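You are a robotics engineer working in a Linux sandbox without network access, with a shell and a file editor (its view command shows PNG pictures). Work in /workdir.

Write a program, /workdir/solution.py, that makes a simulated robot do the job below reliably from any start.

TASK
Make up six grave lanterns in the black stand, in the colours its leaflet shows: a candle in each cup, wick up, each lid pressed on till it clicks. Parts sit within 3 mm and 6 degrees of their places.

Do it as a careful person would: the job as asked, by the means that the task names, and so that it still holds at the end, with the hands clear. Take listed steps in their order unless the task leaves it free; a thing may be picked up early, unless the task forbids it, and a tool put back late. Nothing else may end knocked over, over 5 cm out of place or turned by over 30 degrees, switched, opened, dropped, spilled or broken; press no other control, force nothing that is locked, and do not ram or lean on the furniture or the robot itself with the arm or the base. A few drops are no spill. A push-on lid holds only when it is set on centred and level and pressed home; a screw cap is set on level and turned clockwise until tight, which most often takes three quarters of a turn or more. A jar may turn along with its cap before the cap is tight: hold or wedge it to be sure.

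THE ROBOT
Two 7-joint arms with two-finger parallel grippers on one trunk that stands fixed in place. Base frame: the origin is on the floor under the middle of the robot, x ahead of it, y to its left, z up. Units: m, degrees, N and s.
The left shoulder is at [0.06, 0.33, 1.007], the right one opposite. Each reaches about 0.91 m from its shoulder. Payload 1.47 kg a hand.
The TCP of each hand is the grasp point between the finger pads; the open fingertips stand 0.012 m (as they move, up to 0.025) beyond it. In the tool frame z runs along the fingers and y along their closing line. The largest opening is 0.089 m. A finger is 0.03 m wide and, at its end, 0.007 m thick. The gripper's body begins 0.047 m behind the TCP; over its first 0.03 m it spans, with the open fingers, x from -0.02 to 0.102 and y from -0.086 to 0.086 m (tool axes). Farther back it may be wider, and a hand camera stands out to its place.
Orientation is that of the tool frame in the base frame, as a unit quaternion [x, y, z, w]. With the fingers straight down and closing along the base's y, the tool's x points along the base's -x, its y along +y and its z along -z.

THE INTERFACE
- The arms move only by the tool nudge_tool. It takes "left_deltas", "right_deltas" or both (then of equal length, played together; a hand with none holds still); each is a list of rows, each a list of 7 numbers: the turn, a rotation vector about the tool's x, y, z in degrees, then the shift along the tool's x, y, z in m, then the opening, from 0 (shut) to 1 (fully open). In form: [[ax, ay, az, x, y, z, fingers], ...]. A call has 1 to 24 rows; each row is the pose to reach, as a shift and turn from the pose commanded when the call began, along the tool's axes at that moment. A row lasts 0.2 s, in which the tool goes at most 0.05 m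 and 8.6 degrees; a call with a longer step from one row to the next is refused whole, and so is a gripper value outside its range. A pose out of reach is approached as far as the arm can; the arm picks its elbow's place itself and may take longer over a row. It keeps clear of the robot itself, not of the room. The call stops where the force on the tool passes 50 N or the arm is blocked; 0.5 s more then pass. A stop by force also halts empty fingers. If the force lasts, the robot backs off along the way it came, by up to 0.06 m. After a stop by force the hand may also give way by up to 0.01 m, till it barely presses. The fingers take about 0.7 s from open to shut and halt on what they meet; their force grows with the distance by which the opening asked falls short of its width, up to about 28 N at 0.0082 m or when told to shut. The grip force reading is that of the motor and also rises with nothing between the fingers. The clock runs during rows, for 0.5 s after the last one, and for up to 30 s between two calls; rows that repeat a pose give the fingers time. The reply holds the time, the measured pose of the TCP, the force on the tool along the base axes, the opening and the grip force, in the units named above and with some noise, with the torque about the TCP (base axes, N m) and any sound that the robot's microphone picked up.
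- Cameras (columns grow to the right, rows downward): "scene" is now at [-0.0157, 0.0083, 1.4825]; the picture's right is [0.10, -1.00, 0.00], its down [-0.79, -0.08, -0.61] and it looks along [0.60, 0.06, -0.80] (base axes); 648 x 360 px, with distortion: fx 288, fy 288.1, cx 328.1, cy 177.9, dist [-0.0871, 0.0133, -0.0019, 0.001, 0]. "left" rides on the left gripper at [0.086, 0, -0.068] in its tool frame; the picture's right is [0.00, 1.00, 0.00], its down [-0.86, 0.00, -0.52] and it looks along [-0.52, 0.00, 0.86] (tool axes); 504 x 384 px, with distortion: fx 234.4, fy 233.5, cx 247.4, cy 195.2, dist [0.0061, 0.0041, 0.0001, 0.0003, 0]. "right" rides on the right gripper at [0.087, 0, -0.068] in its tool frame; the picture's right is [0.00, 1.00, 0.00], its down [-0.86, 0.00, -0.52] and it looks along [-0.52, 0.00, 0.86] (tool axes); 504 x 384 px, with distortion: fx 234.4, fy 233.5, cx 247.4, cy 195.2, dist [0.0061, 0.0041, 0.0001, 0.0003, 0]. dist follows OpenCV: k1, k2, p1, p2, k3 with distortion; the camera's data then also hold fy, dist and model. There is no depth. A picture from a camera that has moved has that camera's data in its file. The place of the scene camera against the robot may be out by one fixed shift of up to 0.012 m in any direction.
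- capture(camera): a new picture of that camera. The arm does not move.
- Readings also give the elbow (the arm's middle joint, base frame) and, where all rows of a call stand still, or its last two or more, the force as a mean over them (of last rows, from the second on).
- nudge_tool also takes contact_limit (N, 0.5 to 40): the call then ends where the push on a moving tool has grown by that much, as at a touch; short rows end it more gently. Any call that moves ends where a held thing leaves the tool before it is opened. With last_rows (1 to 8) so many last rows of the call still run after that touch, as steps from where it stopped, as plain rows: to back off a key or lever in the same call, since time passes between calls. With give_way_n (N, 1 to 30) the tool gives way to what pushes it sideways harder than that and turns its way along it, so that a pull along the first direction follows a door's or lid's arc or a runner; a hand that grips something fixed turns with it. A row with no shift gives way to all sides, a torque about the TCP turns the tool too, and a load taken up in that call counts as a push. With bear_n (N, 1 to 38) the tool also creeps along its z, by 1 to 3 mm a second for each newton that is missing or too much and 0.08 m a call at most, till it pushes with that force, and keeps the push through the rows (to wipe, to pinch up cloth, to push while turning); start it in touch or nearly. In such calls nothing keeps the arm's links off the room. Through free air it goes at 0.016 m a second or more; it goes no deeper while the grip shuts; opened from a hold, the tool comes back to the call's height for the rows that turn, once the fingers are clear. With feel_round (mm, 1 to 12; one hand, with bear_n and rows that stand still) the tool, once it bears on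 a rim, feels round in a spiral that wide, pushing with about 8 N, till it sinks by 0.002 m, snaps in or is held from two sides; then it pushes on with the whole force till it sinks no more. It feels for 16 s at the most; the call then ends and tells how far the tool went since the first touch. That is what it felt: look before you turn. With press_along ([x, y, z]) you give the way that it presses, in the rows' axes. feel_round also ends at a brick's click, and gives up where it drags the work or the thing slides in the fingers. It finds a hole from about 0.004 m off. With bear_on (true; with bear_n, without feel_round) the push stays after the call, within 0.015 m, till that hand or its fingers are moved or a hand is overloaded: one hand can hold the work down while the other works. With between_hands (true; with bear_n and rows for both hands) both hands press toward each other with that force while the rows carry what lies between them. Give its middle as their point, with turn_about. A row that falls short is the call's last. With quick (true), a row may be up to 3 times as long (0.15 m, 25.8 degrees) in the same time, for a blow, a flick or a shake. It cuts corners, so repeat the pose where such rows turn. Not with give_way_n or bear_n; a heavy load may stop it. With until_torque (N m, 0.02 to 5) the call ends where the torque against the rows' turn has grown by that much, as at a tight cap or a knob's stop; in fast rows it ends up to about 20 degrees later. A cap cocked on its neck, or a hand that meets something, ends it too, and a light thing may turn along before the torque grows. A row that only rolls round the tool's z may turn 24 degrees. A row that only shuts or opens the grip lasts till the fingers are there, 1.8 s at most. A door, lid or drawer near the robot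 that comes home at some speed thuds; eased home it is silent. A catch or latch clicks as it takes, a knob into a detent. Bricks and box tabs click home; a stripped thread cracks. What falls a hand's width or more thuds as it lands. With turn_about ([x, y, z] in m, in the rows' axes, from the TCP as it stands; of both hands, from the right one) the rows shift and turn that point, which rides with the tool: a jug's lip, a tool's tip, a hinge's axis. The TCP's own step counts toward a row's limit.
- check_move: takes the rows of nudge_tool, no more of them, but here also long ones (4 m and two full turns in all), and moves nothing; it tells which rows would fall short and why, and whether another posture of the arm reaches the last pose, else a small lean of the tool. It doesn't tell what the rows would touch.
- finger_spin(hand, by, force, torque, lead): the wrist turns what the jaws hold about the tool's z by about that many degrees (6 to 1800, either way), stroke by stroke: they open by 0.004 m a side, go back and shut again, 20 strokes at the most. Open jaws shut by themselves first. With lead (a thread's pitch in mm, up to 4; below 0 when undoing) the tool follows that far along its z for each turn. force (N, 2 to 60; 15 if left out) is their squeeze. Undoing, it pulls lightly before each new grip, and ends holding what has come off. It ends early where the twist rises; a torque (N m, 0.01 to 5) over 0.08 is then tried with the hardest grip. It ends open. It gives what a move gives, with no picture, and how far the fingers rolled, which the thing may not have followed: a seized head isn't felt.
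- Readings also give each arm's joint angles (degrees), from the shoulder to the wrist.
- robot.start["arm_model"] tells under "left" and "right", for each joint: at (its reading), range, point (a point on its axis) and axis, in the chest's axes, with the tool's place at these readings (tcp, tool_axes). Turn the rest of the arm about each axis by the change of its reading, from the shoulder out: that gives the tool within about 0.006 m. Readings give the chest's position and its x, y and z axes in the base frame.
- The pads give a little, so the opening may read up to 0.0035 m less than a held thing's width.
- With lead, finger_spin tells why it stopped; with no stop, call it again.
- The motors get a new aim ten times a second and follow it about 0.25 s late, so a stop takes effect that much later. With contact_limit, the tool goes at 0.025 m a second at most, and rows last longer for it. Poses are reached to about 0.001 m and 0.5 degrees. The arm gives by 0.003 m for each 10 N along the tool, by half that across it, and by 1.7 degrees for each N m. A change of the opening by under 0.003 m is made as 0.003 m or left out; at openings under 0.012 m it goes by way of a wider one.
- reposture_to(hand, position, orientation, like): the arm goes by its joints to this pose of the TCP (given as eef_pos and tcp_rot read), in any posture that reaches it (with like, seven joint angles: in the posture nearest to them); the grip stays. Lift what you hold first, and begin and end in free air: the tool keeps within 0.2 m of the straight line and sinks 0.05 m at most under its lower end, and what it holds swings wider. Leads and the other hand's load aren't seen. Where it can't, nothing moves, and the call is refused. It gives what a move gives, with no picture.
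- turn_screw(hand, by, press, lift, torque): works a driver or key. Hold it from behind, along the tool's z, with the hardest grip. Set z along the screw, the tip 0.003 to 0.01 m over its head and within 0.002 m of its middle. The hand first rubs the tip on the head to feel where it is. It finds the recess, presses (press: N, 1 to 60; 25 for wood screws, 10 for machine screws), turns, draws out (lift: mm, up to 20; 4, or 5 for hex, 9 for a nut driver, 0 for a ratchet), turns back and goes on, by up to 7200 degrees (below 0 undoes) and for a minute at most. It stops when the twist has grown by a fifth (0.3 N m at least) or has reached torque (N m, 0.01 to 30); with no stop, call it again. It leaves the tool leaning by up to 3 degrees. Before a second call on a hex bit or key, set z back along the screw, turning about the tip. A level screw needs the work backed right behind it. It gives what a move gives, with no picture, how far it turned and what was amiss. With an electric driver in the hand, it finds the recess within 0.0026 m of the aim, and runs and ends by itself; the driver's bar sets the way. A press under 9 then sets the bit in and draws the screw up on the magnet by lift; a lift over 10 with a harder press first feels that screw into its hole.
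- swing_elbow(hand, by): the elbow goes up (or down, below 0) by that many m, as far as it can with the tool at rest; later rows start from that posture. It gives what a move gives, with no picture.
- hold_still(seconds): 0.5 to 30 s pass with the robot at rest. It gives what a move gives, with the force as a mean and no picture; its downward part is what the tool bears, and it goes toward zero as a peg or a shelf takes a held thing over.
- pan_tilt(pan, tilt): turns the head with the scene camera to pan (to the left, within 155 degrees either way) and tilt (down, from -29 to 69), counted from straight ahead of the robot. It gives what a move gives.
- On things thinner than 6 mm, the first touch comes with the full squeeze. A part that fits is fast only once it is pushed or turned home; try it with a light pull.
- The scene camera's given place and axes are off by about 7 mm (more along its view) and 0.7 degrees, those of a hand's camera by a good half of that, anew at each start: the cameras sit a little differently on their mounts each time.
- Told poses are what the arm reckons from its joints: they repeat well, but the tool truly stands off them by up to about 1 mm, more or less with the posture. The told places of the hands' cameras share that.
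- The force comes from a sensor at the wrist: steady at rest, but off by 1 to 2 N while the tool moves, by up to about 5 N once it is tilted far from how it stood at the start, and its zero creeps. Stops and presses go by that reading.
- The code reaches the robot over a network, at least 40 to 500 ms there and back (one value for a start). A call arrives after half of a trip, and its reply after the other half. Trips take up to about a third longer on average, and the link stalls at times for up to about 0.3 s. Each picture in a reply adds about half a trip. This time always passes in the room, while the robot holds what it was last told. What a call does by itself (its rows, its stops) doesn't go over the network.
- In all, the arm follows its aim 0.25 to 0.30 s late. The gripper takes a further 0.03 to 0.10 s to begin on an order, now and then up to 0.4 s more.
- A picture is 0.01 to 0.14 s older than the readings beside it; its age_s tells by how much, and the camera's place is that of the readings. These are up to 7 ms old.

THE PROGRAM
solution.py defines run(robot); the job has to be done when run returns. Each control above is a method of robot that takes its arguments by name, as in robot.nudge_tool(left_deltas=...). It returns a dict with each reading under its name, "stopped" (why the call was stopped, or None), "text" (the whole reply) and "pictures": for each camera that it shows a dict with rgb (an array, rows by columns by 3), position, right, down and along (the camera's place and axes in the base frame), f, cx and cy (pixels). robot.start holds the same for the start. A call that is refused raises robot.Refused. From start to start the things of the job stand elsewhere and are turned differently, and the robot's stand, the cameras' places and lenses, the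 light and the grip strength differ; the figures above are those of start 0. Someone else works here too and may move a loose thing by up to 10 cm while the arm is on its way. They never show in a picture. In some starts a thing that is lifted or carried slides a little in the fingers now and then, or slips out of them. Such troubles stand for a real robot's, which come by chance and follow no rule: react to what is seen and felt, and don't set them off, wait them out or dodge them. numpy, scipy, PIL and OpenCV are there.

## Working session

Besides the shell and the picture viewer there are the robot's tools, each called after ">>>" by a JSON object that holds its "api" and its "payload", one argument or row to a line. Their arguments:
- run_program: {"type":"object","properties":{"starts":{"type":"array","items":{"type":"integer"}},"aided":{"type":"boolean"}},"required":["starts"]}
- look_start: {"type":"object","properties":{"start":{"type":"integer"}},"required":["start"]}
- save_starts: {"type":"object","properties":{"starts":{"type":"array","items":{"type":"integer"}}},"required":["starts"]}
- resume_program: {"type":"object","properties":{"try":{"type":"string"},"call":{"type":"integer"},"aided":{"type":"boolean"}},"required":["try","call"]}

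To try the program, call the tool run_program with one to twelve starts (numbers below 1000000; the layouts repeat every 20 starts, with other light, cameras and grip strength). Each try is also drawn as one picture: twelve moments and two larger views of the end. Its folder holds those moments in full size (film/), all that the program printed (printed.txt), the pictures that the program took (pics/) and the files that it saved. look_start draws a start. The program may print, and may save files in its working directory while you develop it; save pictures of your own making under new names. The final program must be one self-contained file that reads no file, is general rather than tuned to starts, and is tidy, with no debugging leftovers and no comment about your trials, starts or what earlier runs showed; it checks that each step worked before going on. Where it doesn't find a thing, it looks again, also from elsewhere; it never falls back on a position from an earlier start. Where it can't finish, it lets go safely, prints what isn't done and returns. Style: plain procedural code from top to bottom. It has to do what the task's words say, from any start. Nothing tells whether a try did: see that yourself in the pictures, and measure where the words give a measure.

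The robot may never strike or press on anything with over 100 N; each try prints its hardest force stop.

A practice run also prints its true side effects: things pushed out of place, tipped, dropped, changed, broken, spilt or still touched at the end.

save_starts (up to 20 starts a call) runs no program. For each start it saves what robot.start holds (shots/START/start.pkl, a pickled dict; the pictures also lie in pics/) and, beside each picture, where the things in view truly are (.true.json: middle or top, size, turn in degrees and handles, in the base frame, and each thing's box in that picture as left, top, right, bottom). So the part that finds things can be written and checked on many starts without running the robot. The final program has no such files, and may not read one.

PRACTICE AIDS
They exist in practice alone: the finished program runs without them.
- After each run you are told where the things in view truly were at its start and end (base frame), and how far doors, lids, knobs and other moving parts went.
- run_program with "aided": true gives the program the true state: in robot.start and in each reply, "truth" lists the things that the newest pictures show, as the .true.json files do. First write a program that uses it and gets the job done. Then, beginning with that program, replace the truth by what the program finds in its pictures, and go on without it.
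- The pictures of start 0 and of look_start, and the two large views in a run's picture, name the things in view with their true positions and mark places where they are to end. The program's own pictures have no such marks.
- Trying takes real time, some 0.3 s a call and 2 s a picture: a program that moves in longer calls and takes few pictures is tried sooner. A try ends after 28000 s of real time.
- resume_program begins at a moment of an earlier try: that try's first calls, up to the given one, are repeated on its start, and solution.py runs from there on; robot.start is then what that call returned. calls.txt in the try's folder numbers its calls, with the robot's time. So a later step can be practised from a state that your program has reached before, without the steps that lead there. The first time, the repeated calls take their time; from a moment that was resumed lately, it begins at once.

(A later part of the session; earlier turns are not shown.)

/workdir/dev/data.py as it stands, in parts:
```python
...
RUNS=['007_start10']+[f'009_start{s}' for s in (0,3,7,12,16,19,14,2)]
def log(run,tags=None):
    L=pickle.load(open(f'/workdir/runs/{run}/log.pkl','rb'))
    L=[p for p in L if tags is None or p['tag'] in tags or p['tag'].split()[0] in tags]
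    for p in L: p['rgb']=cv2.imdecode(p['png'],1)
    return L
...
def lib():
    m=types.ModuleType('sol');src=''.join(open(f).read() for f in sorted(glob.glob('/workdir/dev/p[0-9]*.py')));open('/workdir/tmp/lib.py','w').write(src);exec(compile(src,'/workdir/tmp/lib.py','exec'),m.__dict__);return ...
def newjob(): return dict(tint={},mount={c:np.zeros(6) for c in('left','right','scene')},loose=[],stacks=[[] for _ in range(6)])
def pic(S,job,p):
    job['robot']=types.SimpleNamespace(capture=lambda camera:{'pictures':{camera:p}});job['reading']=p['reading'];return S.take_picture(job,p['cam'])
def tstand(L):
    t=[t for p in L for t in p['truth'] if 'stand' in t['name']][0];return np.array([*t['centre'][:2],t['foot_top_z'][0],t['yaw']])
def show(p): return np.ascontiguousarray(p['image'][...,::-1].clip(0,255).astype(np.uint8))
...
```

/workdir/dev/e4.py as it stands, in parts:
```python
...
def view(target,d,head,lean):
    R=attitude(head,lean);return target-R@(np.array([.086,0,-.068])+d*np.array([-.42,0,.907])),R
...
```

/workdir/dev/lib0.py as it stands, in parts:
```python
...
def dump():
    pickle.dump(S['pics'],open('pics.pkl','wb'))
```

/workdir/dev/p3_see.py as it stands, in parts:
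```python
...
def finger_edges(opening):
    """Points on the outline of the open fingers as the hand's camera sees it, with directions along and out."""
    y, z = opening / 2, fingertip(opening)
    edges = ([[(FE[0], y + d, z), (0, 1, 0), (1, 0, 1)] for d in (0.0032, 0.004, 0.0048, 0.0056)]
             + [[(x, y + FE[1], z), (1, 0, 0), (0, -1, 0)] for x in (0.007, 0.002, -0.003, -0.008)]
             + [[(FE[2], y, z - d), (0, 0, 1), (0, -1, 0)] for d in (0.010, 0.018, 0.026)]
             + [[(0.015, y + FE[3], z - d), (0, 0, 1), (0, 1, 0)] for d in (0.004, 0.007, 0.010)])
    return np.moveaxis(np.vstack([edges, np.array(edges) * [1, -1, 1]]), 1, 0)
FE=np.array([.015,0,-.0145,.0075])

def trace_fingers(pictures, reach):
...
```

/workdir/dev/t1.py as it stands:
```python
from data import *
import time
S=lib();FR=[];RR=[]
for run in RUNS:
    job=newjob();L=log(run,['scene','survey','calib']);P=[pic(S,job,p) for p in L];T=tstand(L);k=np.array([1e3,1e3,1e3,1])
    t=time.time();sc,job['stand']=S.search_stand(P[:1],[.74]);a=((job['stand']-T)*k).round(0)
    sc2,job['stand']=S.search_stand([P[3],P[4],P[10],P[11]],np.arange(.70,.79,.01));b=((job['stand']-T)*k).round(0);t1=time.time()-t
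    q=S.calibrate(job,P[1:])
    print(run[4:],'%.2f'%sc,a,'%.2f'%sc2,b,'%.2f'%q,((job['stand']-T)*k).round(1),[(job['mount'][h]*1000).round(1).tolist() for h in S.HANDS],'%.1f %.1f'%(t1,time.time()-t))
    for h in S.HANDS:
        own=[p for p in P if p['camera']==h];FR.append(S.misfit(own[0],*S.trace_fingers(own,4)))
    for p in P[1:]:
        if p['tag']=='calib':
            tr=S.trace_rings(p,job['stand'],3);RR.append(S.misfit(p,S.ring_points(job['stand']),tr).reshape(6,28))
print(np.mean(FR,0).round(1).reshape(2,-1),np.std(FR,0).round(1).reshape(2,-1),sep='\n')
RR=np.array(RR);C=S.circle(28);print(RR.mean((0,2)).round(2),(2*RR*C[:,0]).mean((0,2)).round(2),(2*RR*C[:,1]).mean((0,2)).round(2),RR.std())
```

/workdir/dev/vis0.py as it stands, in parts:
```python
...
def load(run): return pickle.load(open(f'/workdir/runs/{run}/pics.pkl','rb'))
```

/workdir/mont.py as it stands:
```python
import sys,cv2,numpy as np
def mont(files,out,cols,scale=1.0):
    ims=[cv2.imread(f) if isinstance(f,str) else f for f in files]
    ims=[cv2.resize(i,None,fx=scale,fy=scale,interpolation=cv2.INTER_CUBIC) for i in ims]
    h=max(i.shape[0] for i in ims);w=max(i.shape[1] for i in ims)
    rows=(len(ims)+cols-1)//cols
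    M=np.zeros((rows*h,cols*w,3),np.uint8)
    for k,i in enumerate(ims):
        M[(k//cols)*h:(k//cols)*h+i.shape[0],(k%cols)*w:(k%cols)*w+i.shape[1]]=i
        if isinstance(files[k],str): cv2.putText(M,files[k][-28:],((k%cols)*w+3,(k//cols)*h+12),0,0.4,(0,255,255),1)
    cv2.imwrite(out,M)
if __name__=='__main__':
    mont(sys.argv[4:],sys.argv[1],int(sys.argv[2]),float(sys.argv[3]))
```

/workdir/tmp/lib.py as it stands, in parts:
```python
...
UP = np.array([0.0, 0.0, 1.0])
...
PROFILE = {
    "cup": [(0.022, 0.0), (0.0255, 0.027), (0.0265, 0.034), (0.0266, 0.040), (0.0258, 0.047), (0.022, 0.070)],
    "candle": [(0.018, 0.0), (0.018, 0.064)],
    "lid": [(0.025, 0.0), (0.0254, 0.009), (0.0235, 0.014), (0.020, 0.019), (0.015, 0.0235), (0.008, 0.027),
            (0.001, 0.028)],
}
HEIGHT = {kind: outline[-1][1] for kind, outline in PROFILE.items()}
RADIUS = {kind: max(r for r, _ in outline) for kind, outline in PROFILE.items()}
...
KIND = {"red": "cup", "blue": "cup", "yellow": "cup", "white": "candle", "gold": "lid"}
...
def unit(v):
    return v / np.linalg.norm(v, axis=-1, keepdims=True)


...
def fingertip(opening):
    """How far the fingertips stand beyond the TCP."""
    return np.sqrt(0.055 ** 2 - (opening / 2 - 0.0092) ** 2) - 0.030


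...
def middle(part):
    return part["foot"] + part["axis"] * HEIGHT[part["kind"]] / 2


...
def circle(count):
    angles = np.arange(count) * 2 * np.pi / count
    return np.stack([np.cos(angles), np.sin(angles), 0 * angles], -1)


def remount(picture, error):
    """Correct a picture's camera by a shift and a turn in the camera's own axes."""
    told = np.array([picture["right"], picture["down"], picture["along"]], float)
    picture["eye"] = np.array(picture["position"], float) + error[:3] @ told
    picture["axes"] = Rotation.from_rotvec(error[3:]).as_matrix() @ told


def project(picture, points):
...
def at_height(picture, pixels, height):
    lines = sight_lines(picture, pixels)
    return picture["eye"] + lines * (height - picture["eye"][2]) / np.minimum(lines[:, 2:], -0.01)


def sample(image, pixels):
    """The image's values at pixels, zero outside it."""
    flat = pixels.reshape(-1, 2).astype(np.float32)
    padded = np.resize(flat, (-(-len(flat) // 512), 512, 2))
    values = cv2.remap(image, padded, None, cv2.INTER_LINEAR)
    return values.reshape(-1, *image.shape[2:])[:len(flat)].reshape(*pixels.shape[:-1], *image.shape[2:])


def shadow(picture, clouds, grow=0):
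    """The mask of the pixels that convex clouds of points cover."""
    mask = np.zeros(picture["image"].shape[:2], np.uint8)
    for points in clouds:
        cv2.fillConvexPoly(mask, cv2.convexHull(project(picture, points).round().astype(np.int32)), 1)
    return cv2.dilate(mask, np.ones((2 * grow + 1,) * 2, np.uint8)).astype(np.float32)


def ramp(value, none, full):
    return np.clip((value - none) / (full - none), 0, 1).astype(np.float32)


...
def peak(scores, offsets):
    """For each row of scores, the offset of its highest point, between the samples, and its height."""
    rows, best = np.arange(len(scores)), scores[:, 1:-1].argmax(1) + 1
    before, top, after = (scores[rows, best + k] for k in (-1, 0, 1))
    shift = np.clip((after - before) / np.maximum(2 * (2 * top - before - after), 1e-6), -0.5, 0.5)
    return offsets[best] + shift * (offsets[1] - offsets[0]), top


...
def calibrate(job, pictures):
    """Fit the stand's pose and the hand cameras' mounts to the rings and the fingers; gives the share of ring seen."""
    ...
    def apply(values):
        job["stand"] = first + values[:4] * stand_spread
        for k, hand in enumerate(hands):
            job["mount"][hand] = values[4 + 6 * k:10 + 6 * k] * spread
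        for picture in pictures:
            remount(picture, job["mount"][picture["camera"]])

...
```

```bash
cd /workdir; grep -h -A1 -E "^touch" runs/009_start{0,3,7}/printed.txt | cut -c1-150 | head -30; grep -h -E "^down" runs/009_start{0,3}/printed.txt | cut -c1-100
```

```text
touch -0.2 l t 423.5 [0.5301, 0.0599, 0.879] F [-0.4, 0.5, 0.4] op 0.0 21.8 J [-30  49  77 104 -51  71  32] stopped in row 7 ( 
press -0.2 l t 425.8 [0.5312, 0.0584, 0.879] F [-3.2, 3.6, 15.4] op 0.0 21.7 J [-30  49  76 104 -51  71  32]  
--
touch 0.1 l t 454.5 [0.5423, -0.0178, 0.8793] F [-0.5, 0.8, 0.0] op 0.0 23.1 J [-12  53  70  89 -51  75  29] stopped in row 7 ( 
press -0.3 l t 456.8 [0.5432, -0.0192, 0.8789] F [-2.1, 3.1, 14.8] op 0.0 21.9 J [-12  53  70  89 -51  74  29]  
--
touch -0.0 l t 486.8 [0.6216, -0.0059, 0.9032] F [-0.5, 0.4, -0.2] op 0.0 22.4 J [ -2  57  62  66 -48  82  22] stopped in row 7 ( 
press -0.1 l t 489.0 [0.6228, -0.0071, 0.9031] F [-2.3, 2.2, 14.4] op 0.0 21.9 J [ -2  57  62  67 -48  82  22]  
--
touch 0.2 r t 453.7 [0.5501, -0.0027, 0.8864] F [0.3, -0.1, 0.7] op 0.0 21.1 J [-104  -40  125   92   36   67  -21] stopped in row 6 ( 
press 0.4 r t 456.0 [0.552, -0.0023, 0.8866] F [-3.2, -0.9, 15.4] op 0.0 22.0 J [-104  -40  125   92   36   66  -22]  
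--
touch 0.1 r t 490.8 [0.629, -0.0118, 0.9103] F [0.6, 0.1, 0.9] op 0.0 21.2 J [-121  -50  130   68   37   77  -27] stopped in row 6 ( 
press -0.3 r t 493.1 [0.6304, -0.012, 0.9099] F [-1.8, -0.7, 14.7] op 0.0 21.7 J [-121  -50  130   69   37   77  -28]  
--
touch -0.2 l t 534.5 [0.541, -0.1699, 0.8872] F [0.2, 0.0, 0.9] op 0.0 22.8 J [ 29  50  30  63 -25  68  12] stopped in row 7 ( 
press -1.0 l t 536.8 [0.5418, -0.1709, 0.8864] F [-0.8, 1.7, 14.9] op 0.0 22.3 J [ 29  50  30  63 -25  68  12]  
--
touch 0.6 l t 482.7 [0.5912, 0.0441, 0.8778] F [0.3, 0.1, 0.2] op 0.0 21.9 J [-15  48  61  88 -44  71  -5] stopped in row 7 ( 
press 0.6 l t 485.1 [0.5924, 0.043, 0.8778] F [-1.6, 2.5, 14.6] op 0.0 21.8 J [-15  48  61  88 -44  70  -5]  
--
touch 0.2 r t 526.3 [0.644, -0.0535, 0.9014] F [-0.6, 0.4, 1.4] op 0.0 22.4 J [-124  -49  128   72   38   76  -19] stopped in row 7 ( 
press 0.4 r t 528.7 [0.6454, -0.0537, 0.9016] F [-3.6, -1.1, 13.8] op 0.0 21.9 J [-123  -50  128   72   38   75  -20]  
--
touch 0.5 l t 573.5 [0.6921, 0.0974, 0.9017] F [0.0, 0.0, 0.4] op 0.0 22.3 J [-139  -52  140   60   31   78  -53] stopped in row 7 ( 
press 0.2 l t 575.9 [0.6933, 0.097, 0.9014] F [-2.4, 1.2, 14.5] op 0.0 21.8 J [-138  -52  140   60   32   77  -54]  
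down 0.4 l t 93.2 [0.5969, 0.1508, 0.8348] F [-0.1, 0.8, 0.4] op 0.0531 16.7 J [-36  58  74  99 -59 
down 0.7 l t 114.7 [0.6208, -0.0053, 0.8351] F [-0.2, -0.2, 0.2] op 0.0531 17.1 J [ -6  64  66  72 -
down -0.1 l t 140.7 [0.6082, 0.0727, 0.8343] F [0.1, 0.1, 0.5] op 0.0525 16.0 J [-22  61  72  88 -60
down 0.2 l t 162.8 [0.5174, 0.1389, 0.8128] F [-0.8, 3.2, 1.8] op 0.0527 16.1 J [-42  37  70 126 -60
down -0.7 r t 193.7 [0.5411, -0.0174, 0.8119] F [0.1, -0.1, -0.3] op 0.0517 16.3 J [-104  -36  134  
down 0.2 r t 218.7 [0.528, 0.0606, 0.8144] F [0.2, 1.0, 0.0] op 0.0527 16.3 J [-93 -41 131 110  38  
down 18.9 r t 241.8 [0.6213, -0.0059, 0.8822] F [0.4, -0.2, 0.1] op 0.0357 27.6 J [-122  -48  135   
down 18.3 r t 267.5 [0.5171, 0.1397, 0.8588] F [0.3, 0.5, 0.1] op 0.0359 22.7 J [-105  -47  137   80
down 18.3 r t 290.6 [0.5299, 0.0603, 0.8588] F [0.4, 0.7, 0.6] op 0.0359 22.1 J [-102  -40  132   94
down 18.4 r t 322.8 [0.5411, -0.0179, 0.8599] F [-0.3, 0.4, 0.6] op 0.0357 27.0 J [-97 -34 124 110  
down 18.8 l t 355.6 [0.5966, 0.151, 0.8821] F [-0.3, 0.2, 0.2] op 0.0359 27.9 J [-38  55  78  97 -56
down 18.5 l t 387.2 [0.6072, 0.0728, 0.883] F [0.1, 0.3, 0.4] op 0.0357 27.5 J [-26  53  72  93 -55 
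down 0.9 l t 415.4 [0.5307, 0.0598, 0.852] F [-0.8, 0.3, 0.3] op 0.0508 23.8 J [-29  51  74 105 -54 
down 0.1 l t 446.6 [0.5426, -0.0189, 0.8512] F [-0.5, 0.5, 0.1] op 0.0508 24.6 J [-12  55  69  91 -5
down 0.1 l t 478.5 [0.6214, -0.0062, 0.8752] F [-1.2, 1.2, 4.1] op 0.0508 24.5 J [ -4  59  63  70 -5
down 0.5 r t 105.7 [0.6203, -0.0901, 0.8419] F [-0.1, -0.1, 0.0] op 0.0525 27.1 J [-14  46  50  89 -
down 9.4 r t 130.9 [0.6124, -0.1693, 0.853] F [-0.8, -1.7, 0.5] op 0.0528 27.1 J [-38  40  61 108 -4
down -0.5 l t 162.1 [0.6292, -0.0129, 0.8421] F [0.4, 0.2, 2.6] op 0.0525 25.6 J [  6  48  36  77 -2
down 0.6 l t 189.3 [0.5404, -0.0818, 0.8202] F [0.8, 0.1, 0.6] op 0.0515 21.2 J [ 16  39  30  95 -32
down 1.7 l t 210.9 [0.5497, -0.0035, 0.8203] F [1.2, 0.7, 0.2] op 0.0525 27.3 J [  8  34  31 102 -24
down -0.9 l t 242.7 [0.5304, -0.1607, 0.8207] F [0.1, -1.8, 3.6] op 0.0515 21.0 J [ 37  41  16  90 -
down 18.5 l t 271.3 [0.5502, -0.0031, 0.8648] F [0.1, 0.1, 0.2] op 0.036 27.7 J [ 10  33  30  94 -19
down 18.7 l t 299.8 [0.5407, -0.0827, 0.865] F [0.3, 0.0, 0.2] op 0.0352 27.6 J [ 19  41  31  81 -22
down 18.2 l t 323.2 [0.5326, -0.1618, 0.8657] F [0.5, 0.0, 0.1] op 0.036 27.7 J [ 27  48  31  70 -26
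down 18.9 r t 357.8 [0.6301, -0.0118, 0.8892] F [0.1, -0.4, 1.0] op 0.0352 28.0 J [-123  -50  134   
down 19.0 r t 390.3 [0.6215, -0.0904, 0.8893] F [-0.1, -0.1, 0.9] op 0.036 27.5 J [-120  -42  128   
down 19.0 r t 420.4 [0.614, -0.1698, 0.8893] F [0.5, 0.2, 0.6] op 0.036 22.1 J [-118  -38  122   96 
down 0.2 r t 445.9 [0.5501, -0.0026, 0.8583] F [0.3, -0.2, 0.6] op 0.0509 23.8 J [-105  -42  127   9
down 0.6 r t 482.5 [0.6297, -0.0118, 0.8827] F [-0.3, -0.3, 4.5] op 0.0509 25.3 J [-122  -51  132   
down 0.7 l t 526.5 [0.5329, -0.1614, 0.86] F [0.6, 0.2, 0.8] op 0.0509 23.1 J [ 27  49  31  70 -26  
```

```bash
cd /workdir/dev; python - <<'E'
s=open('p3_see.py').read()
s=s.replace('''    y, z = opening / 2, fingertip(opening)
    edges = ([[(FE[0], y + d, z)''','''    y, z = opening / 2, fingertip(opening) - 0.0026
    edges = ([[(0.015, y + d, z)''').replace('y + FE[1]','y').replace('FE[2]','-0.0145').replace('FE[3]','0.0075').replace('FE=np.array([.015,0,-.0145,.0075])\n','\n')
open('p3_see.py','w').write(s)
E
python t1.py | cut -c1-90 | head -9
rm -f ../tmp/*.png; python - <<'E'
from data import *
S=lib()
ims=[]
for run,idx in(('009_start0',(1,3)),('009_start16',(2,11))):
    job=newjob();L=log(run,['scene','survey','calib']);P=[pic(S,job,p) for p in L]
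    print(job['tint'])
    for i in idx:
        p=P[i];c=np.zeros(p['image'].shape)
        for k,col in(('red',(0,0,255)),('blue',(255,0,0)),('gold',(0,110,160)),('yellow',(0,145,95)),('white',(255,255,255)),('table',(0,110,0))): c+=p[k][...,None]*col
        ims+=[show(p),c.clip(0,255).astype(np.uint8)]
mont(ims,'/workdir/tmp/a.png',4)
E
```

```text
start10 0.65 [-9.  7. -5.  1.] 0.50 [  3.  -1. -15.   1.] 1.00 [ 0.  -0.6  0.8  0.4] [[1.5
start0 0.60 [ -1. -15.  -2.   0.] 0.51 [-1.  1. -2.  0.] 1.00 [-0.6 -0.5  0.  -0.1] [[2.1,
start3 0.65 [ 7.  6. -9.  0.] 0.57 [-1. -2.  1.  0.] 1.00 [ 0.  -0.4 -0.2 -0.1] [[-2.0, 1.
start7 0.58 [  3. -10.   0.   2.] 0.54 [3. 2. 0. 2.] 1.00 [-0.3  0.   0.3 -0. ] [[3.8, 1.6
start12 0.60 [ 2.  3. -7.  0.] 0.50 [ 6. -1.  3.  0.] 1.00 [-0.1 -0.2 -0.1  0.5] [[3.7, 4.
start16 0.63 [16. -1.  4.  0.] 0.44 [  4.   3. -16.   0.] 1.00 [-0.1 -0.1 -0.3 -0.4] [[4.7
start19 0.59 [10.  0.  1.  1.] 0.50 [-2.  0. -9.  1.] 1.00 [-0.4  0.3  0.1  0.1] [[2.1, 0.
start14 0.60 [-14.   0.   2.  -1.] 0.52 [ 2.  0. -8. -1.] 1.00 [-0.2 -0.6  0.7 -0. ] [[1.5
start2 0.60 [-9. 15.  3.  1.] 0.53 [ 3.  3. -7. -2.] 1.00 [0.7 0.4 0.1 0.3] [[3.4, 1.3, -0
{'scene': [np.float32(-0.12270117), np.float32(-0.10783243), np.float32(4.821257)], 'left': [np.float32(-0.11801815), np.float32(-0.1080575), np.float32(4.9864316)], 'right': [np.float32(-0.123993635), np.float32(-0.09015441), np.float32(4.9474735)]}
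{'scene': [np.float32(-0.14322567), np.float32(-0.11675882), np.float32(4.7820835)], 'left': [np.float32(-0.111307144), np.float32(-0.14635944), np.float32(5.1587024)], 'right': [np.float32(-0.11389184), np.float32(-0.113871336), np.float32(5.077686)]}
```

View /workdir/tmp/a.png

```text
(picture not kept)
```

```bash
cd /workdir/dev
cat > p35_parts.py <<'E'


# ---------------------------------------------------------------- finding parts

def new_part(colour, foot, axis=UP):
    return {"colour": colour, "kind": KIND[colour], "foot": np.array(foot, float), "axis": np.array(axis, float)}


def part_axes(part):
    """The least turn that takes an upright part to where this one's axis points."""
    hinge = unit(np.cross(UP, part["axis"]) + [1e-9, 0, 0])
    return Rotation.from_rotvec(hinge * np.arccos(np.clip(part["axis"][2], -1, 1))).as_matrix()


def surface(part, count=36):
    rings = np.vstack([radius * circle(count) + height * UP for radius, height in PROFILE[part["kind"]]])
    return part["foot"] + rings @ part_axes(part).T


def pixel_size(picture, point):
    return max((point - picture["eye"]) @ picture["axes"][2], 0.03) / picture["f"]


def outline(picture, points, count=56):
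    """Evenly spaced points on the outline of a convex cloud, their pixels, and the directions out of it."""
    pixels = project(picture, points)
    hull = cv2.convexHull(pixels.astype(np.float32), returnPoints=False)[:, 0]
    hull = np.r_[hull, hull[0]]
    length = np.r_[0, np.cumsum(np.linalg.norm(np.diff(pixels[hull], axis=0), axis=1))]
    spots = np.linspace(0, length[-1], count, endpoint=False)
    points = np.stack([np.interp(spots, length, values) for values in points[hull].T], 1)
    pixels = project(picture, points)
    normals = unit(np.roll(pixels, -1, 0) - np.roll(pixels, 1, 0) + 1e-9)[:, ::-1] * [1, -1]
    return points, pixels, normals * np.sign((normals * (pixels - pixels.mean(0))).sum())


def trace_part(picture, part, reach, clear):
    """Look for a part's edge within reach of its outline: points, directions, offsets in pixels, weights, seen."""
    points, pixels, normals = outline(picture, surface(part))
    reach = max(reach / pixel_size(picture, middle(part)), 2.0)
    offsets = np.arange(-np.ceil(reach) - 3, np.ceil(reach) + 3.1, 0.5)
    lines = pixels[:, None] + offsets[:, None] * normals[:, None]
    colours, own = sample(picture["image"], lines), sample(picture[part["colour"]], lines)
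    change = colours[:, 8:-4] - colours[:, 4:-8]
    contrast = np.linalg.norm(change - 0.6 * change.mean(-1, keepdims=True), axis=-1) / (colours[:, 6:-6].mean(-1) + 60)
    inside, outside = own[:, :-12], own[:, 12:]
    if part["colour"] == "white":
        outside = outside * ramp(colours[:, 12:].mean(-1) / (colours[:, :-12].mean(-1) + 1), 0.7, 0.95)
    sure = inside * (1 - 0.8 * outside)
    free = ndimage.minimum_filter1d(sample(clear, lines), 7, axis=1)[:, 6:-6] > 0.99
    offsets = offsets[6:-6]
    scores = np.sqrt(contrast) * ndimage.maximum_filter1d(sure, 3, axis=1) * free
    found, strength = peak(scores * (1 - 0.2 * (offsets / (reach + 3)) ** 2), offsets)
    return points, normals, found, ramp(strength, 0.08, 0.2), free[:, len(offsets) // 2]


def unhidden(picture, part, others):
    """The mask of the pixels at which neither a finger nor a nearer part hides this one."""
    def distance(thing):
        return np.linalg.norm((middle(thing) - picture["eye"])[:2])
    nearer = [surface(other, 12) for other in others if other is not part and distance(other) < distance(part)
              and 0.02 < np.linalg.norm((middle(other) - middle(part))[:2]) < 0.2]
    return picture["clear"] * (1 - shadow(picture, nearer, 1)) if nearer else picture["clear"]


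def resting_freedom(part):
    """The ways in which a part on the table may be off: columns of shift and turn, one deviation each."""
    return np.diag([0.02, 0.02, 0.0005, 0, 0, 0.5 * (abs(part["axis"][2]) < 0.9)])


def fit_part(pictures, guess, freedom, reaches, others=()):
    """The part moved within its freedom till its outline lies on the edges in the pictures."""
    views = [(picture, unhidden(picture, guess, others)) for picture in pictures]
    part, values = dict(guess), np.zeros(freedom.shape[1])
    for reach in reaches:
        normal, pull = np.eye(len(values)), -values
        for picture, clear in views:
            points, normals, found, weights, _ = trace_part(picture, part, reach, clear)
            slopes = project(picture, points[:, None] + 1e-4 * np.eye(3)) - project(picture, points)[:, None]
            slopes = np.einsum("nij,nj->ni", slopes, normals) / 1e-4
            rows = np.c_[slopes, np.cross(points - middle(part), slopes)] @ freedom
            size = pixel_size(picture, middle(part))
            weights = weights / (1 + (found / max(0.4 * reach / size, 0.8)) ** 2) / (1.5 ** 2 + (0.001 / size) ** 2)
            normal, pull = normal + rows.T * weights @ rows, pull + rows.T * weights @ found
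        values = values + np.linalg.solve(normal, pull)
        move = freedom @ values
        part["axis"] = Rotation.from_rotvec(move[3:]).apply(guess["axis"])
        part["foot"] = middle(guess) + move[:3] - part["axis"] * HEIGHT[part["kind"]] / 2
    return part


def match(picture, part, clear):
    """How well a part's outline and colour agree with a picture, from 0 to 1, and the share of it in sight."""
    points, _, found, weights, seen = trace_part(picture, part, 0.005, clear)
    if not seen.any():
        return 0.0, 0.0
    slack = 0.8 + 0.0008 / pixel_size(picture, middle(part))
    pixels = project(picture, points)
    within = pixels + np.array([0.15, 0.3, 0.5])[:, None, None] * (pixels.mean(0) - pixels)
    coloured = np.average(sample(picture[part["colour"]], within), weights=sample(clear, within) + 1e-6)
    return float((weights * ramp(np.abs(found), 2 * slack, slack))[seen].mean() * ramp(coloured, 0.2, 0.7)), seen.mean()


def agreement(pictures, part, others=()):
    """The match of a part over the better half of the pictures that show it; in the rest it may be hidden."""
    matches = [match(picture, part, unhidden(picture, part, others)) for picture in pictures]
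    scores = sorted((score for score, seen in matches if seen > 0.5), reverse=True)
    count = max((len(scores) + 1) // 2, min(len(pictures), 2), 1)
    return sum(scores[:count]) / count


def showing(pictures, point):
    return [picture for picture in pictures if sample(picture["clear"], project(picture, point + 0.02 * circle(6))).any()]


def blobs(picture, colour, table):
    """Places on the table over which the picture shows a patch of a part's colour and about its width."""
    kind = KIND[colour]
    mask = picture[colour] > 0.5
    if colour == "white":
        mask &= picture["light"] > cv2.dilate(picture["light"], np.ones((15, 15))) - 0.45
    mask = ndimage.binary_fill_holes(cv2.morphologyEx(mask.astype(np.uint8), cv2.MORPH_CLOSE, np.ones((3, 3))))
    depth = cv2.GaussianBlur(cv2.distanceTransform(mask.astype(np.uint8), cv2.DIST_L2, 5), (0, 0), 2)
    pixels = np.argwhere((depth == cv2.dilate(depth, np.ones((9, 9)))) & (depth > 2.5))[:, ::-1]
    places = at_height(picture, pixels, table + 0.5 * HEIGHT[kind]) if len(pixels) else []
    return [np.r_[place[:2], table] for (u, v), place in zip(pixels, places)
            if 0.45 < depth[v, u] * pixel_size(picture, place) / RADIUS[kind] < 1.5
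            and 0.2 < place[0] < 1.05 and abs(place[1]) < 0.8]


def poses_at(colour, place, fallen):
    """The ways in which a part may rest at a place on the table."""
    kind = KIND[colour]
    if not fallen:
        return [new_part(colour, place)]
    axes = [] if kind == "lid" else circle(8)[:4]
    return ([new_part(colour, place + RADIUS[kind] * UP - axis * HEIGHT[kind] / 2, axis) for axis in axes]
            + [new_part(colour, place + HEIGHT[kind] * UP, -UP)] * (kind == "lid") + [new_part(colour, place)])


def apart(part, others, gap=0.03):
    return all(np.linalg.norm((middle(part) - middle(other))[:2]) > gap for other in others)


def find_parts(job, pictures, colours, known=(), fallen=False):
    """Parts of these colours on the table, other than the known ones, the surest first."""
    tried, found = [], []
    for colour in colours:
        for picture in pictures:
            for place in blobs(picture, colour, job["table"]):
                seed = new_part(colour, place)
                own = [part for part in found if part["colour"] == colour and part["score"] > 0.8]
                if not (apart(seed, [*known, *own], 0.02) and apart(seed, [t for t in tried if t["colour"] == colour], 0.008)):
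                    continue
                tried.append(seed)
                views = sorted(showing(pictures, middle(seed)), key=lambda view: np.linalg.norm(view["eye"] - place))[:6]
                for guess in poses_at(colour, place, fallen):
                    part = fit_part(views, guess, resting_freedom(guess), (0.02, 0.014, 0.008), known)
                    if agreement(views, part, known) > 0.15:
                        part = fit_part(views, part, resting_freedom(part), (0.008, 0.005, 0.003), known)
                        found.append(dict(part, score=agreement(views, part, known)))
    parts = []
    for part in sorted(found, key=lambda part: -part["score"]):
        if part["score"] > 0.2 and apart(part, [*known, *parts]):
            parts.append(part)
    return parts
E
python - <<'E'
s=open('data.py').read()
s=s.replace("sorted(glob.glob('/workdir/dev/p[0-9]*.py'))","sorted(glob.glob('/workdir/dev/p[0-9]*.py'),key=lambda f:f.split('/')[-1].split('_')[0])")
s+='''
def tparts(L):
    out=[]
    for p in L:
        for t in p['truth']:
            k=t['name'].split()[-1]
            if k in('cup','candle','lid'):
                c={'candle':'white','lid':'gold'}.get(k,t['name'].split()[0]);f=np.array([*t['centre'][:2],t['foot_top_z'][0]])
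                if all(np.linalg.norm(f-o['foot'])>.003 for o in out): out.append(dict(kind=k,colour=c,foot=f,axis=np.array([0,0,1.]),tilt=t['tilt'],centre=np.array(t['centre'])))
    return out
'''
open('data.py','w').write(s)
E
cat > t3.py <<'E'
from data import *
import time,os
S=lib()
CAL=pickle.load(open('/workdir/tmp/cal.pkl','rb')) if os.path.exists('/workdir/tmp/cal.pkl') else {}
for run in RUNS:
    job=newjob();L=log(run,['scene','survey','calib','extra']);P=[pic(S,job,p) for p in L];T=tstand(L)
    if run not in CAL:
        job['stand']=T.copy();S.calibrate(job,[p for p in P if p['tag'] in('survey','calib')]);CAL[run]=(job['stand'],job['mount'],job['tint']);pickle.dump(CAL,open('/workdir/tmp/cal.pkl','wb'))
    job['stand'],job['mount'],job['tint']=CAL[run];job['table']=job['stand'][2]
    for p in P:S.remount(p,job['mount'][p['camera']])
    t=time.time();F=S.find_parts(job,P[1:],list(S.KIND));TP=tparts(L);print(run,'%.1fs'%(time.time()-t))
    for c in S.KIND:
        o=[]
        for f in F:
            if f['colour']==c:
                d=min((q['foot']-f['foot'] for q in TP if q['colour']==c),key=np.linalg.norm)
                o.append('%.2f'%f['score']+('(%.1f)'%(np.linalg.norm(d[:2])*1e3) if np.linalg.norm(d)<.02 else '[%.2f,%.2f]'%tuple(f['foot'][:2])))
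        print('  ',c,*o)
E
python t3.py
```

```text
007_start10 6.2s
   red 0.96(0.3) 0.83(1.2) 0.79(2.8)
   blue 0.90(0.9)
   yellow 0.90(0.5) 0.84(1.6)
   white 1.00(0.4) 0.98(0.3) 0.98(0.7) 0.97(1.5) 0.96(1.0) 0.96(0.6) 0.69[1.00,0.36] 0.58[0.96,0.10] 0.52[0.94,-0.05] 0.48[0.70,0.23] 0.48[0.70,0.14] 0.46[0.78,0.13] 0.46[0.64,0.18] 0.44[0.62,0.23] 0.43[0.82,0.12] 0.42[0.68,0.19] 0.41[0.68,0.11] 0.41[0.71,0.10] 0.38[0.72,0.19] 0.36[0.79,0.37] 0.35[0.66,0.23] 0.34[0.64,0.11] 0.34[0.70,0.06] 0.29[0.89,0.08] 0.26[0.87,-0.02] 0.26[0.35,0.18] 0.25[0.77,0.35] 0.24[0.98,-0.45] 0.23[0.77,-0.20] 0.23[0.97,0.32] 0.23[0.40,-0.16] 0.22[0.38,0.14] 0.22[0.90,0.04] 0.22[0.97,-0.54] 0.21[0.85,0.09] 0.21[0.88,0.12] 0.21[0.35,-0.19]
   gold 1.00(1.5) 0.99(0.6) 0.97[0.77,-0.13] 0.94[0.44,-0.05] 0.93(1.6) 0.84[0.69,-0.13] 0.43[0.44,0.19] 0.22[0.82,0.27]
009_start0 6.5s
   red 0.92(1.6) 0.88(2.3) 0.34(3.0) 0.32[0.49,0.75]
   blue 0.80(1.0)
   yellow 0.94(1.8) 0.90(1.7)
   white 1.00(0.3) 0.99(0.7) 0.99(0.9) 0.98(1.0) 0.96(1.2) 0.86(0.9) 0.47[0.62,-0.00] 0.46[0.61,0.07] 0.45[0.60,0.16] 0.41[0.58,0.11] 0.40[0.72,0.26] 0.39[0.60,0.03] 0.39[0.83,-0.14] 0.35[0.82,0.81] 0.33[0.58,-0.03] 0.32[0.62,0.12] 0.31[0.73,0.17] 0.31[0.63,0.03] 0.31[0.30,0.09] 0.29[0.83,0.10] 0.28[0.86,0.32] 0.28[0.55,0.03] 0.27[0.54,0.10] 0.27[0.78,0.03] 0.27[0.74,0.04] 0.26[0.86,0.22] 0.26[0.81,-0.29] 0.26[0.91,0.02] 0.24[0.48,0.50] 0.23[0.55,0.60] 0.22[0.71,0.23] 0.21[0.77,-0.29] 0.21[0.54,-0.01]
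   gold 1.00(1.1) 0.98[0.54,-0.27] 0.98[0.65,-0.10] 0.97(0.4) 0.95[0.64,-0.23] 0.94(2.8) 0.27[0.80,0.17]
009_start3 5.7s
   red 0.87(2.4) 0.84(2.0) 0.78(1.6) 0.34[0.63,0.61]
   blue 0.95(1.4)
   yellow 0.88(0.6) 0.81(0.4)
   white 1.00(0.3) 0.99(0.5) 0.99(0.7) 0.98(0.6) 0.95(1.9) 0.93(0.5) 0.46[0.63,-0.02] 0.43[0.76,0.09] 0.43[0.74,-0.14] 0.42[0.62,-0.10] 0.41[0.61,-0.05] 0.35[0.81,-0.48] 0.35[0.60,-0.13] 0.34[0.88,-0.78] 0.34[0.75,-0.01] 0.33[0.63,-0.14] 0.33[0.78,-0.17] 0.32[0.64,-0.05] 0.32[0.63,-0.19] 0.28[0.89,-0.01] 0.28[0.94,-0.79] 0.26[0.31,-0.05] 0.26[0.88,-0.81] 0.26[0.82,0.11] 0.26[0.74,-0.47] 0.25[0.81,0.02] 0.24[0.30,-0.16] 0.24[0.67,0.45] 0.23[0.82,0.63] 0.23[0.80,-0.03] 0.23[0.37,0.21] 0.22[0.99,0.18] 0.22[0.58,0.36] 0.22[0.90,0.03] 0.21[0.81,-0.33] 0.21[0.60,-0.46] 0.21[0.79,0.55] 0.20[0.75,0.05]
   gold 0.98(0.2) 0.98(0.2) 0.97[0.72,-0.41] 0.97[0.60,-0.27] 0.97(1.7) 0.95[0.52,-0.29] 0.24[0.98,-0.22]
009_start7 7.3s
   red 0.87(1.3) 0.87(1.0) 0.82(1.8) 0.34[0.66,0.74]
   blue 0.92(1.6)
   yellow 0.97(2.0) 0.92(1.0)
   white 1.00(0.7) 1.00(1.1) 0.99(0.8) 0.98(0.9) 0.98(0.9) 0.93(1.0) 0.46[0.67,0.01] 0.41[0.70,0.10] 0.40[0.76,-0.02] 0.39[0.66,0.07] 0.36[0.84,-0.10] 0.36[0.66,0.12] 0.36[0.82,0.15] 0.36[0.64,-0.01] 0.35[0.67,-0.02] 0.35[0.70,0.06] 0.35[0.81,-0.36] 0.35[0.85,-0.06] 0.33[0.78,-0.35] 0.32[0.30,0.02] 0.31[0.36,-0.01] 0.31[0.64,-0.06] 0.31[0.35,-0.10] 0.30[0.77,0.12] 0.29[0.25,0.78] 0.29[0.77,0.20] 0.27[0.39,0.27] 0.27[0.32,0.11] 0.27[0.35,-0.06] 0.27[0.70,-0.35] 0.27[0.69,0.57] 0.25[0.37,0.06] 0.24[0.91,0.13] 0.24[0.62,0.12] 0.24[0.33,0.15] 0.24[0.21,-0.46] 0.23[0.33,-0.27] 0.23[0.62,0.07] 0.23[0.91,0.18] 0.22[0.31,-0.09] 0.21[0.81,0.22] 0.21[0.60,0.49] 0.20[0.88,0.11]
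   gold 0.99[0.52,-0.27] 0.98(0.8) 0.97(1.0) 0.96[0.65,-0.17] 0.94[0.65,-0.25] 0.92(0.4) 0.29[0.45,0.25] 0.22[0.83,0.11]
009_start12 7.3s
   red 0.93(2.6) 0.91(1.0) 0.87(4.5) 0.34[0.58,0.80]
   blue 0.93(0.6)
   yellow 0.90(1.6) 0.88(1.4)
   white 1.00(0.3) 1.00(2.4) 0.99(1.0) 0.99(0.8) 0.96(0.8) 0.91(0.6) 0.47[0.59,0.41] 0.47[0.77,0.06] 0.47[0.69,0.09] 0.46[0.68,0.18] 0.45[0.66,0.14] 0.39[0.81,0.23] 0.37[0.70,0.05] 0.36[0.76,0.29] 0.35[0.84,0.04] 0.35[0.67,0.05] 0.35[0.86,-0.27] 0.34[0.32,0.18] 0.34[0.70,0.14] 0.33[0.97,-0.60] 0.32[0.62,0.13] 0.31[0.84,-0.12] 0.31[0.77,0.20] 0.31[0.69,0.01] 0.30[0.93,0.18] 0.30[0.39,0.05] 0.29[0.72,-0.28] 0.29[0.62,0.06] 0.28[0.65,-0.28] 0.27[0.97,-0.55] 0.26[0.97,-0.09] 0.25[0.90,0.14] 0.25[0.93,0.03] 0.24[0.90,0.21] 0.24[0.38,-0.13] 0.24[0.37,0.01] 0.23[0.80,-0.27] 0.22[0.28,-0.66] 0.22[0.62,-0.28] 0.21[0.90,-0.01] 0.21[0.30,-0.05]
   gold 0.99[0.52,-0.18] 0.98[0.62,-0.19] 0.97[0.63,-0.09] 0.97(0.8) 0.93(2.0) 0.89(1.3)
009_start16 6.6s
   red 0.88(0.5) 0.85(3.2) 0.74(2.2) 0.39[0.54,0.74]
   blue 0.88(1.2)
   yellow 0.88(0.9) 0.87(0.9)
   white 1.00(0.3) 1.00(0.8) 1.00(0.3) 0.99(0.7) 0.97(1.4) 0.97(0.6) 0.52[0.99,0.10] 0.44[0.75,0.00] 0.43[0.60,0.00] 0.42[0.61,-0.07] 0.42[0.58,0.05] 0.39[0.59,0.10] 0.35[0.59,-0.03] 0.35[0.62,-0.03] 0.34[0.88,-0.20] 0.34[0.85,-0.02] 0.33[0.96,-0.63] 0.32[0.62,0.06] 0.31[0.85,0.18] 0.30[0.87,0.29] 0.27[0.36,-0.29] 0.27[0.95,0.25] 0.27[0.94,-0.57] 0.27[0.55,-0.03] 0.27[0.94,-0.60] 0.26[0.51,0.48] 0.26[0.30,-0.10] 0.26[0.88,0.13] 0.26[0.89,0.32] 0.26[0.73,0.13] 0.25[0.31,-0.25] 0.25[0.84,0.28] 0.24[0.85,0.07] 0.24[0.75,0.63] 0.23[0.83,0.01] 0.23[0.57,-0.06] 0.22[0.96,-0.66] 0.22[0.54,0.04] 0.22[0.73,0.21] 0.22[0.87,-0.15] 0.21[0.34,0.30] 0.21[0.70,0.71] 0.21[0.96,-0.43] 0.21[0.34,0.05] 0.21[0.35,-0.15]
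   gold 0.97(0.2) 0.96[0.81,-0.24] 0.94(0.2) 0.93[0.68,-0.17] 0.93[0.62,-0.25] 0.87(0.2)
009_start19 8.2s
   red 0.91(0.6) 0.84(1.4) 0.82(0.8) 0.34[0.60,0.75]
   blue 0.98(3.0)
   yellow 0.94(0.9) 0.85(1.1)
   white 1.00(0.2) 0.98(0.8) 0.98(1.4) 0.98(1.1) 0.97(0.3) 0.92(1.1) 0.50[0.78,0.01] 0.49[0.63,0.12] 0.43[0.62,0.05] 0.37[0.80,0.25] 0.37[0.60,0.09] 0.35[0.85,-0.01] 0.35[0.62,-0.03] 0.34[0.94,0.74] 0.34[0.64,0.09] 0.34[0.91,0.09] 0.33[0.59,0.14] 0.32[0.78,0.15] 0.32[0.64,0.01] 0.31[0.91,-0.07] 0.30[0.72,-0.32] 0.30[0.63,-0.32] 0.29[0.92,0.17] 0.27[0.36,0.07] 0.27[0.58,-0.04] 0.27[0.60,0.01] 0.26[0.82,0.17] 0.26[0.56,0.09] 0.26[0.90,-0.14] 0.26[0.85,0.03] 0.25[0.95,0.13] 0.25[0.75,0.05] 0.24[0.83,-0.32] 0.23[0.79,-0.32] 0.23[0.57,-0.32] 0.22[0.89,0.02] 0.22[0.57,0.50] 0.21[0.58,0.04] 0.21[0.90,0.73] 0.20[0.85,0.13]
   gold 0.98[0.53,-0.23] 0.98(1.3) 0.98(0.7) 0.96[0.76,-0.22] 0.94[0.63,-0.17] 0.85(1.4) 0.30[0.43,0.41] 0.25[0.52,0.44]
009_start14 8.0s
   red 0.94(0.3) 0.88(1.2) 0.73(2.5) 0.29[0.55,0.62]
   blue 0.84(0.4)
   yellow 0.91(0.8) 0.90(0.2)
   white 1.00(0.7) 1.00(0.5) 1.00(1.1) 0.99(1.4) 0.99(1.1) 0.95(0.9) 0.51[0.34,0.69] 0.48[0.67,0.00] 0.46[0.75,0.12] 0.45[0.67,-0.08] 0.38[0.87,-0.44] 0.38[0.36,-0.17] 0.38[0.69,-0.17] 0.37[0.65,-0.03] 0.37[0.69,-0.12] 0.37[0.52,0.37] 0.36[0.69,-0.03] 0.36[0.66,-0.11] 0.35[0.36,-0.35] 0.33[0.82,-0.14] 0.32[0.96,0.13] 0.30[0.61,-0.04] 0.30[0.29,0.68] 0.30[0.30,-0.04] 0.29[0.85,-0.20] 0.29[0.35,0.07] 0.28[0.93,-0.27] 0.28[0.36,-0.09] 0.28[1.00,0.49] 0.27[0.85,-0.26] 0.27[0.73,-0.45] 0.27[0.34,-0.33] 0.26[0.61,-0.11] 0.26[0.89,0.03] 0.26[0.31,0.25] 0.26[0.35,-0.05] 0.25[0.81,0.06] 0.25[0.59,0.00] 0.25[0.40,-0.15] 0.24[0.90,0.17] 0.24[0.64,-0.45] 0.23[0.83,0.24] 0.23[0.26,0.21] 0.23[0.31,-0.13] 0.23[0.27,-0.31] 0.23[1.01,-0.41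] 0.22[0.73,-0.04] 0.22[0.30,0.06] 0.21[0.75,0.08] 0.20[0.30,-0.34] 0.20[0.97,0.20]
   gold 1.00(0.8) 0.98[0.83,-0.35] 0.98(1.4) 0.97(1.2) 0.96[0.69,-0.28] 0.94[0.45,-0.30] 0.28[0.63,0.26]
009_start2 7.7s
   red 0.93(0.5) 0.88(1.1) 0.86(0.8) 0.31[0.63,0.77] 0.21[0.75,0.50]
   blue 0.88(2.4)
   yellow 0.87(2.6) 0.86(0.6)
   white 1.00(0.2) 0.99(0.4) 0.98(0.7) 0.96(1.2) 0.93(0.7) 0.90(1.8) 0.45[0.67,0.08] 0.42[0.68,0.17] 0.42[0.66,0.13] 0.40[0.79,0.15] 0.36[0.78,0.02] 0.34[0.33,0.19] 0.34[0.78,-0.31] 0.34[0.65,0.05] 0.33[0.96,0.12] 0.33[0.83,0.18] 0.33[0.64,0.18] 0.33[0.77,-0.13] 0.32[0.69,0.04] 0.32[0.85,-0.31] 0.31[0.67,0.00] 0.31[0.70,0.13] 0.28[0.82,-0.31] 0.28[0.78,0.24] 0.28[0.65,-0.30] 0.27[0.85,0.13] 0.27[0.68,0.61] 0.25[0.89,0.19] 0.25[0.91,-0.07] 0.24[0.94,-0.03] 0.24[0.80,0.27] 0.24[0.62,0.13] 0.23[0.59,0.52] 0.23[0.88,0.07] 0.22[0.68,-0.30] 0.22[0.38,-0.03] 0.22[0.90,0.15] 0.21[0.61,0.05] 0.21[0.30,-0.05] 0.20[0.91,0.25] 0.20[0.61,-0.30] 0.20[0.71,-0.30]
   gold 1.00[0.61,-0.21] 0.99[0.44,-0.19] 0.99[0.54,-0.18] 0.95(0.5) 0.93(1.4) 0.92(1.0) 0.34[0.66,0.33]
```

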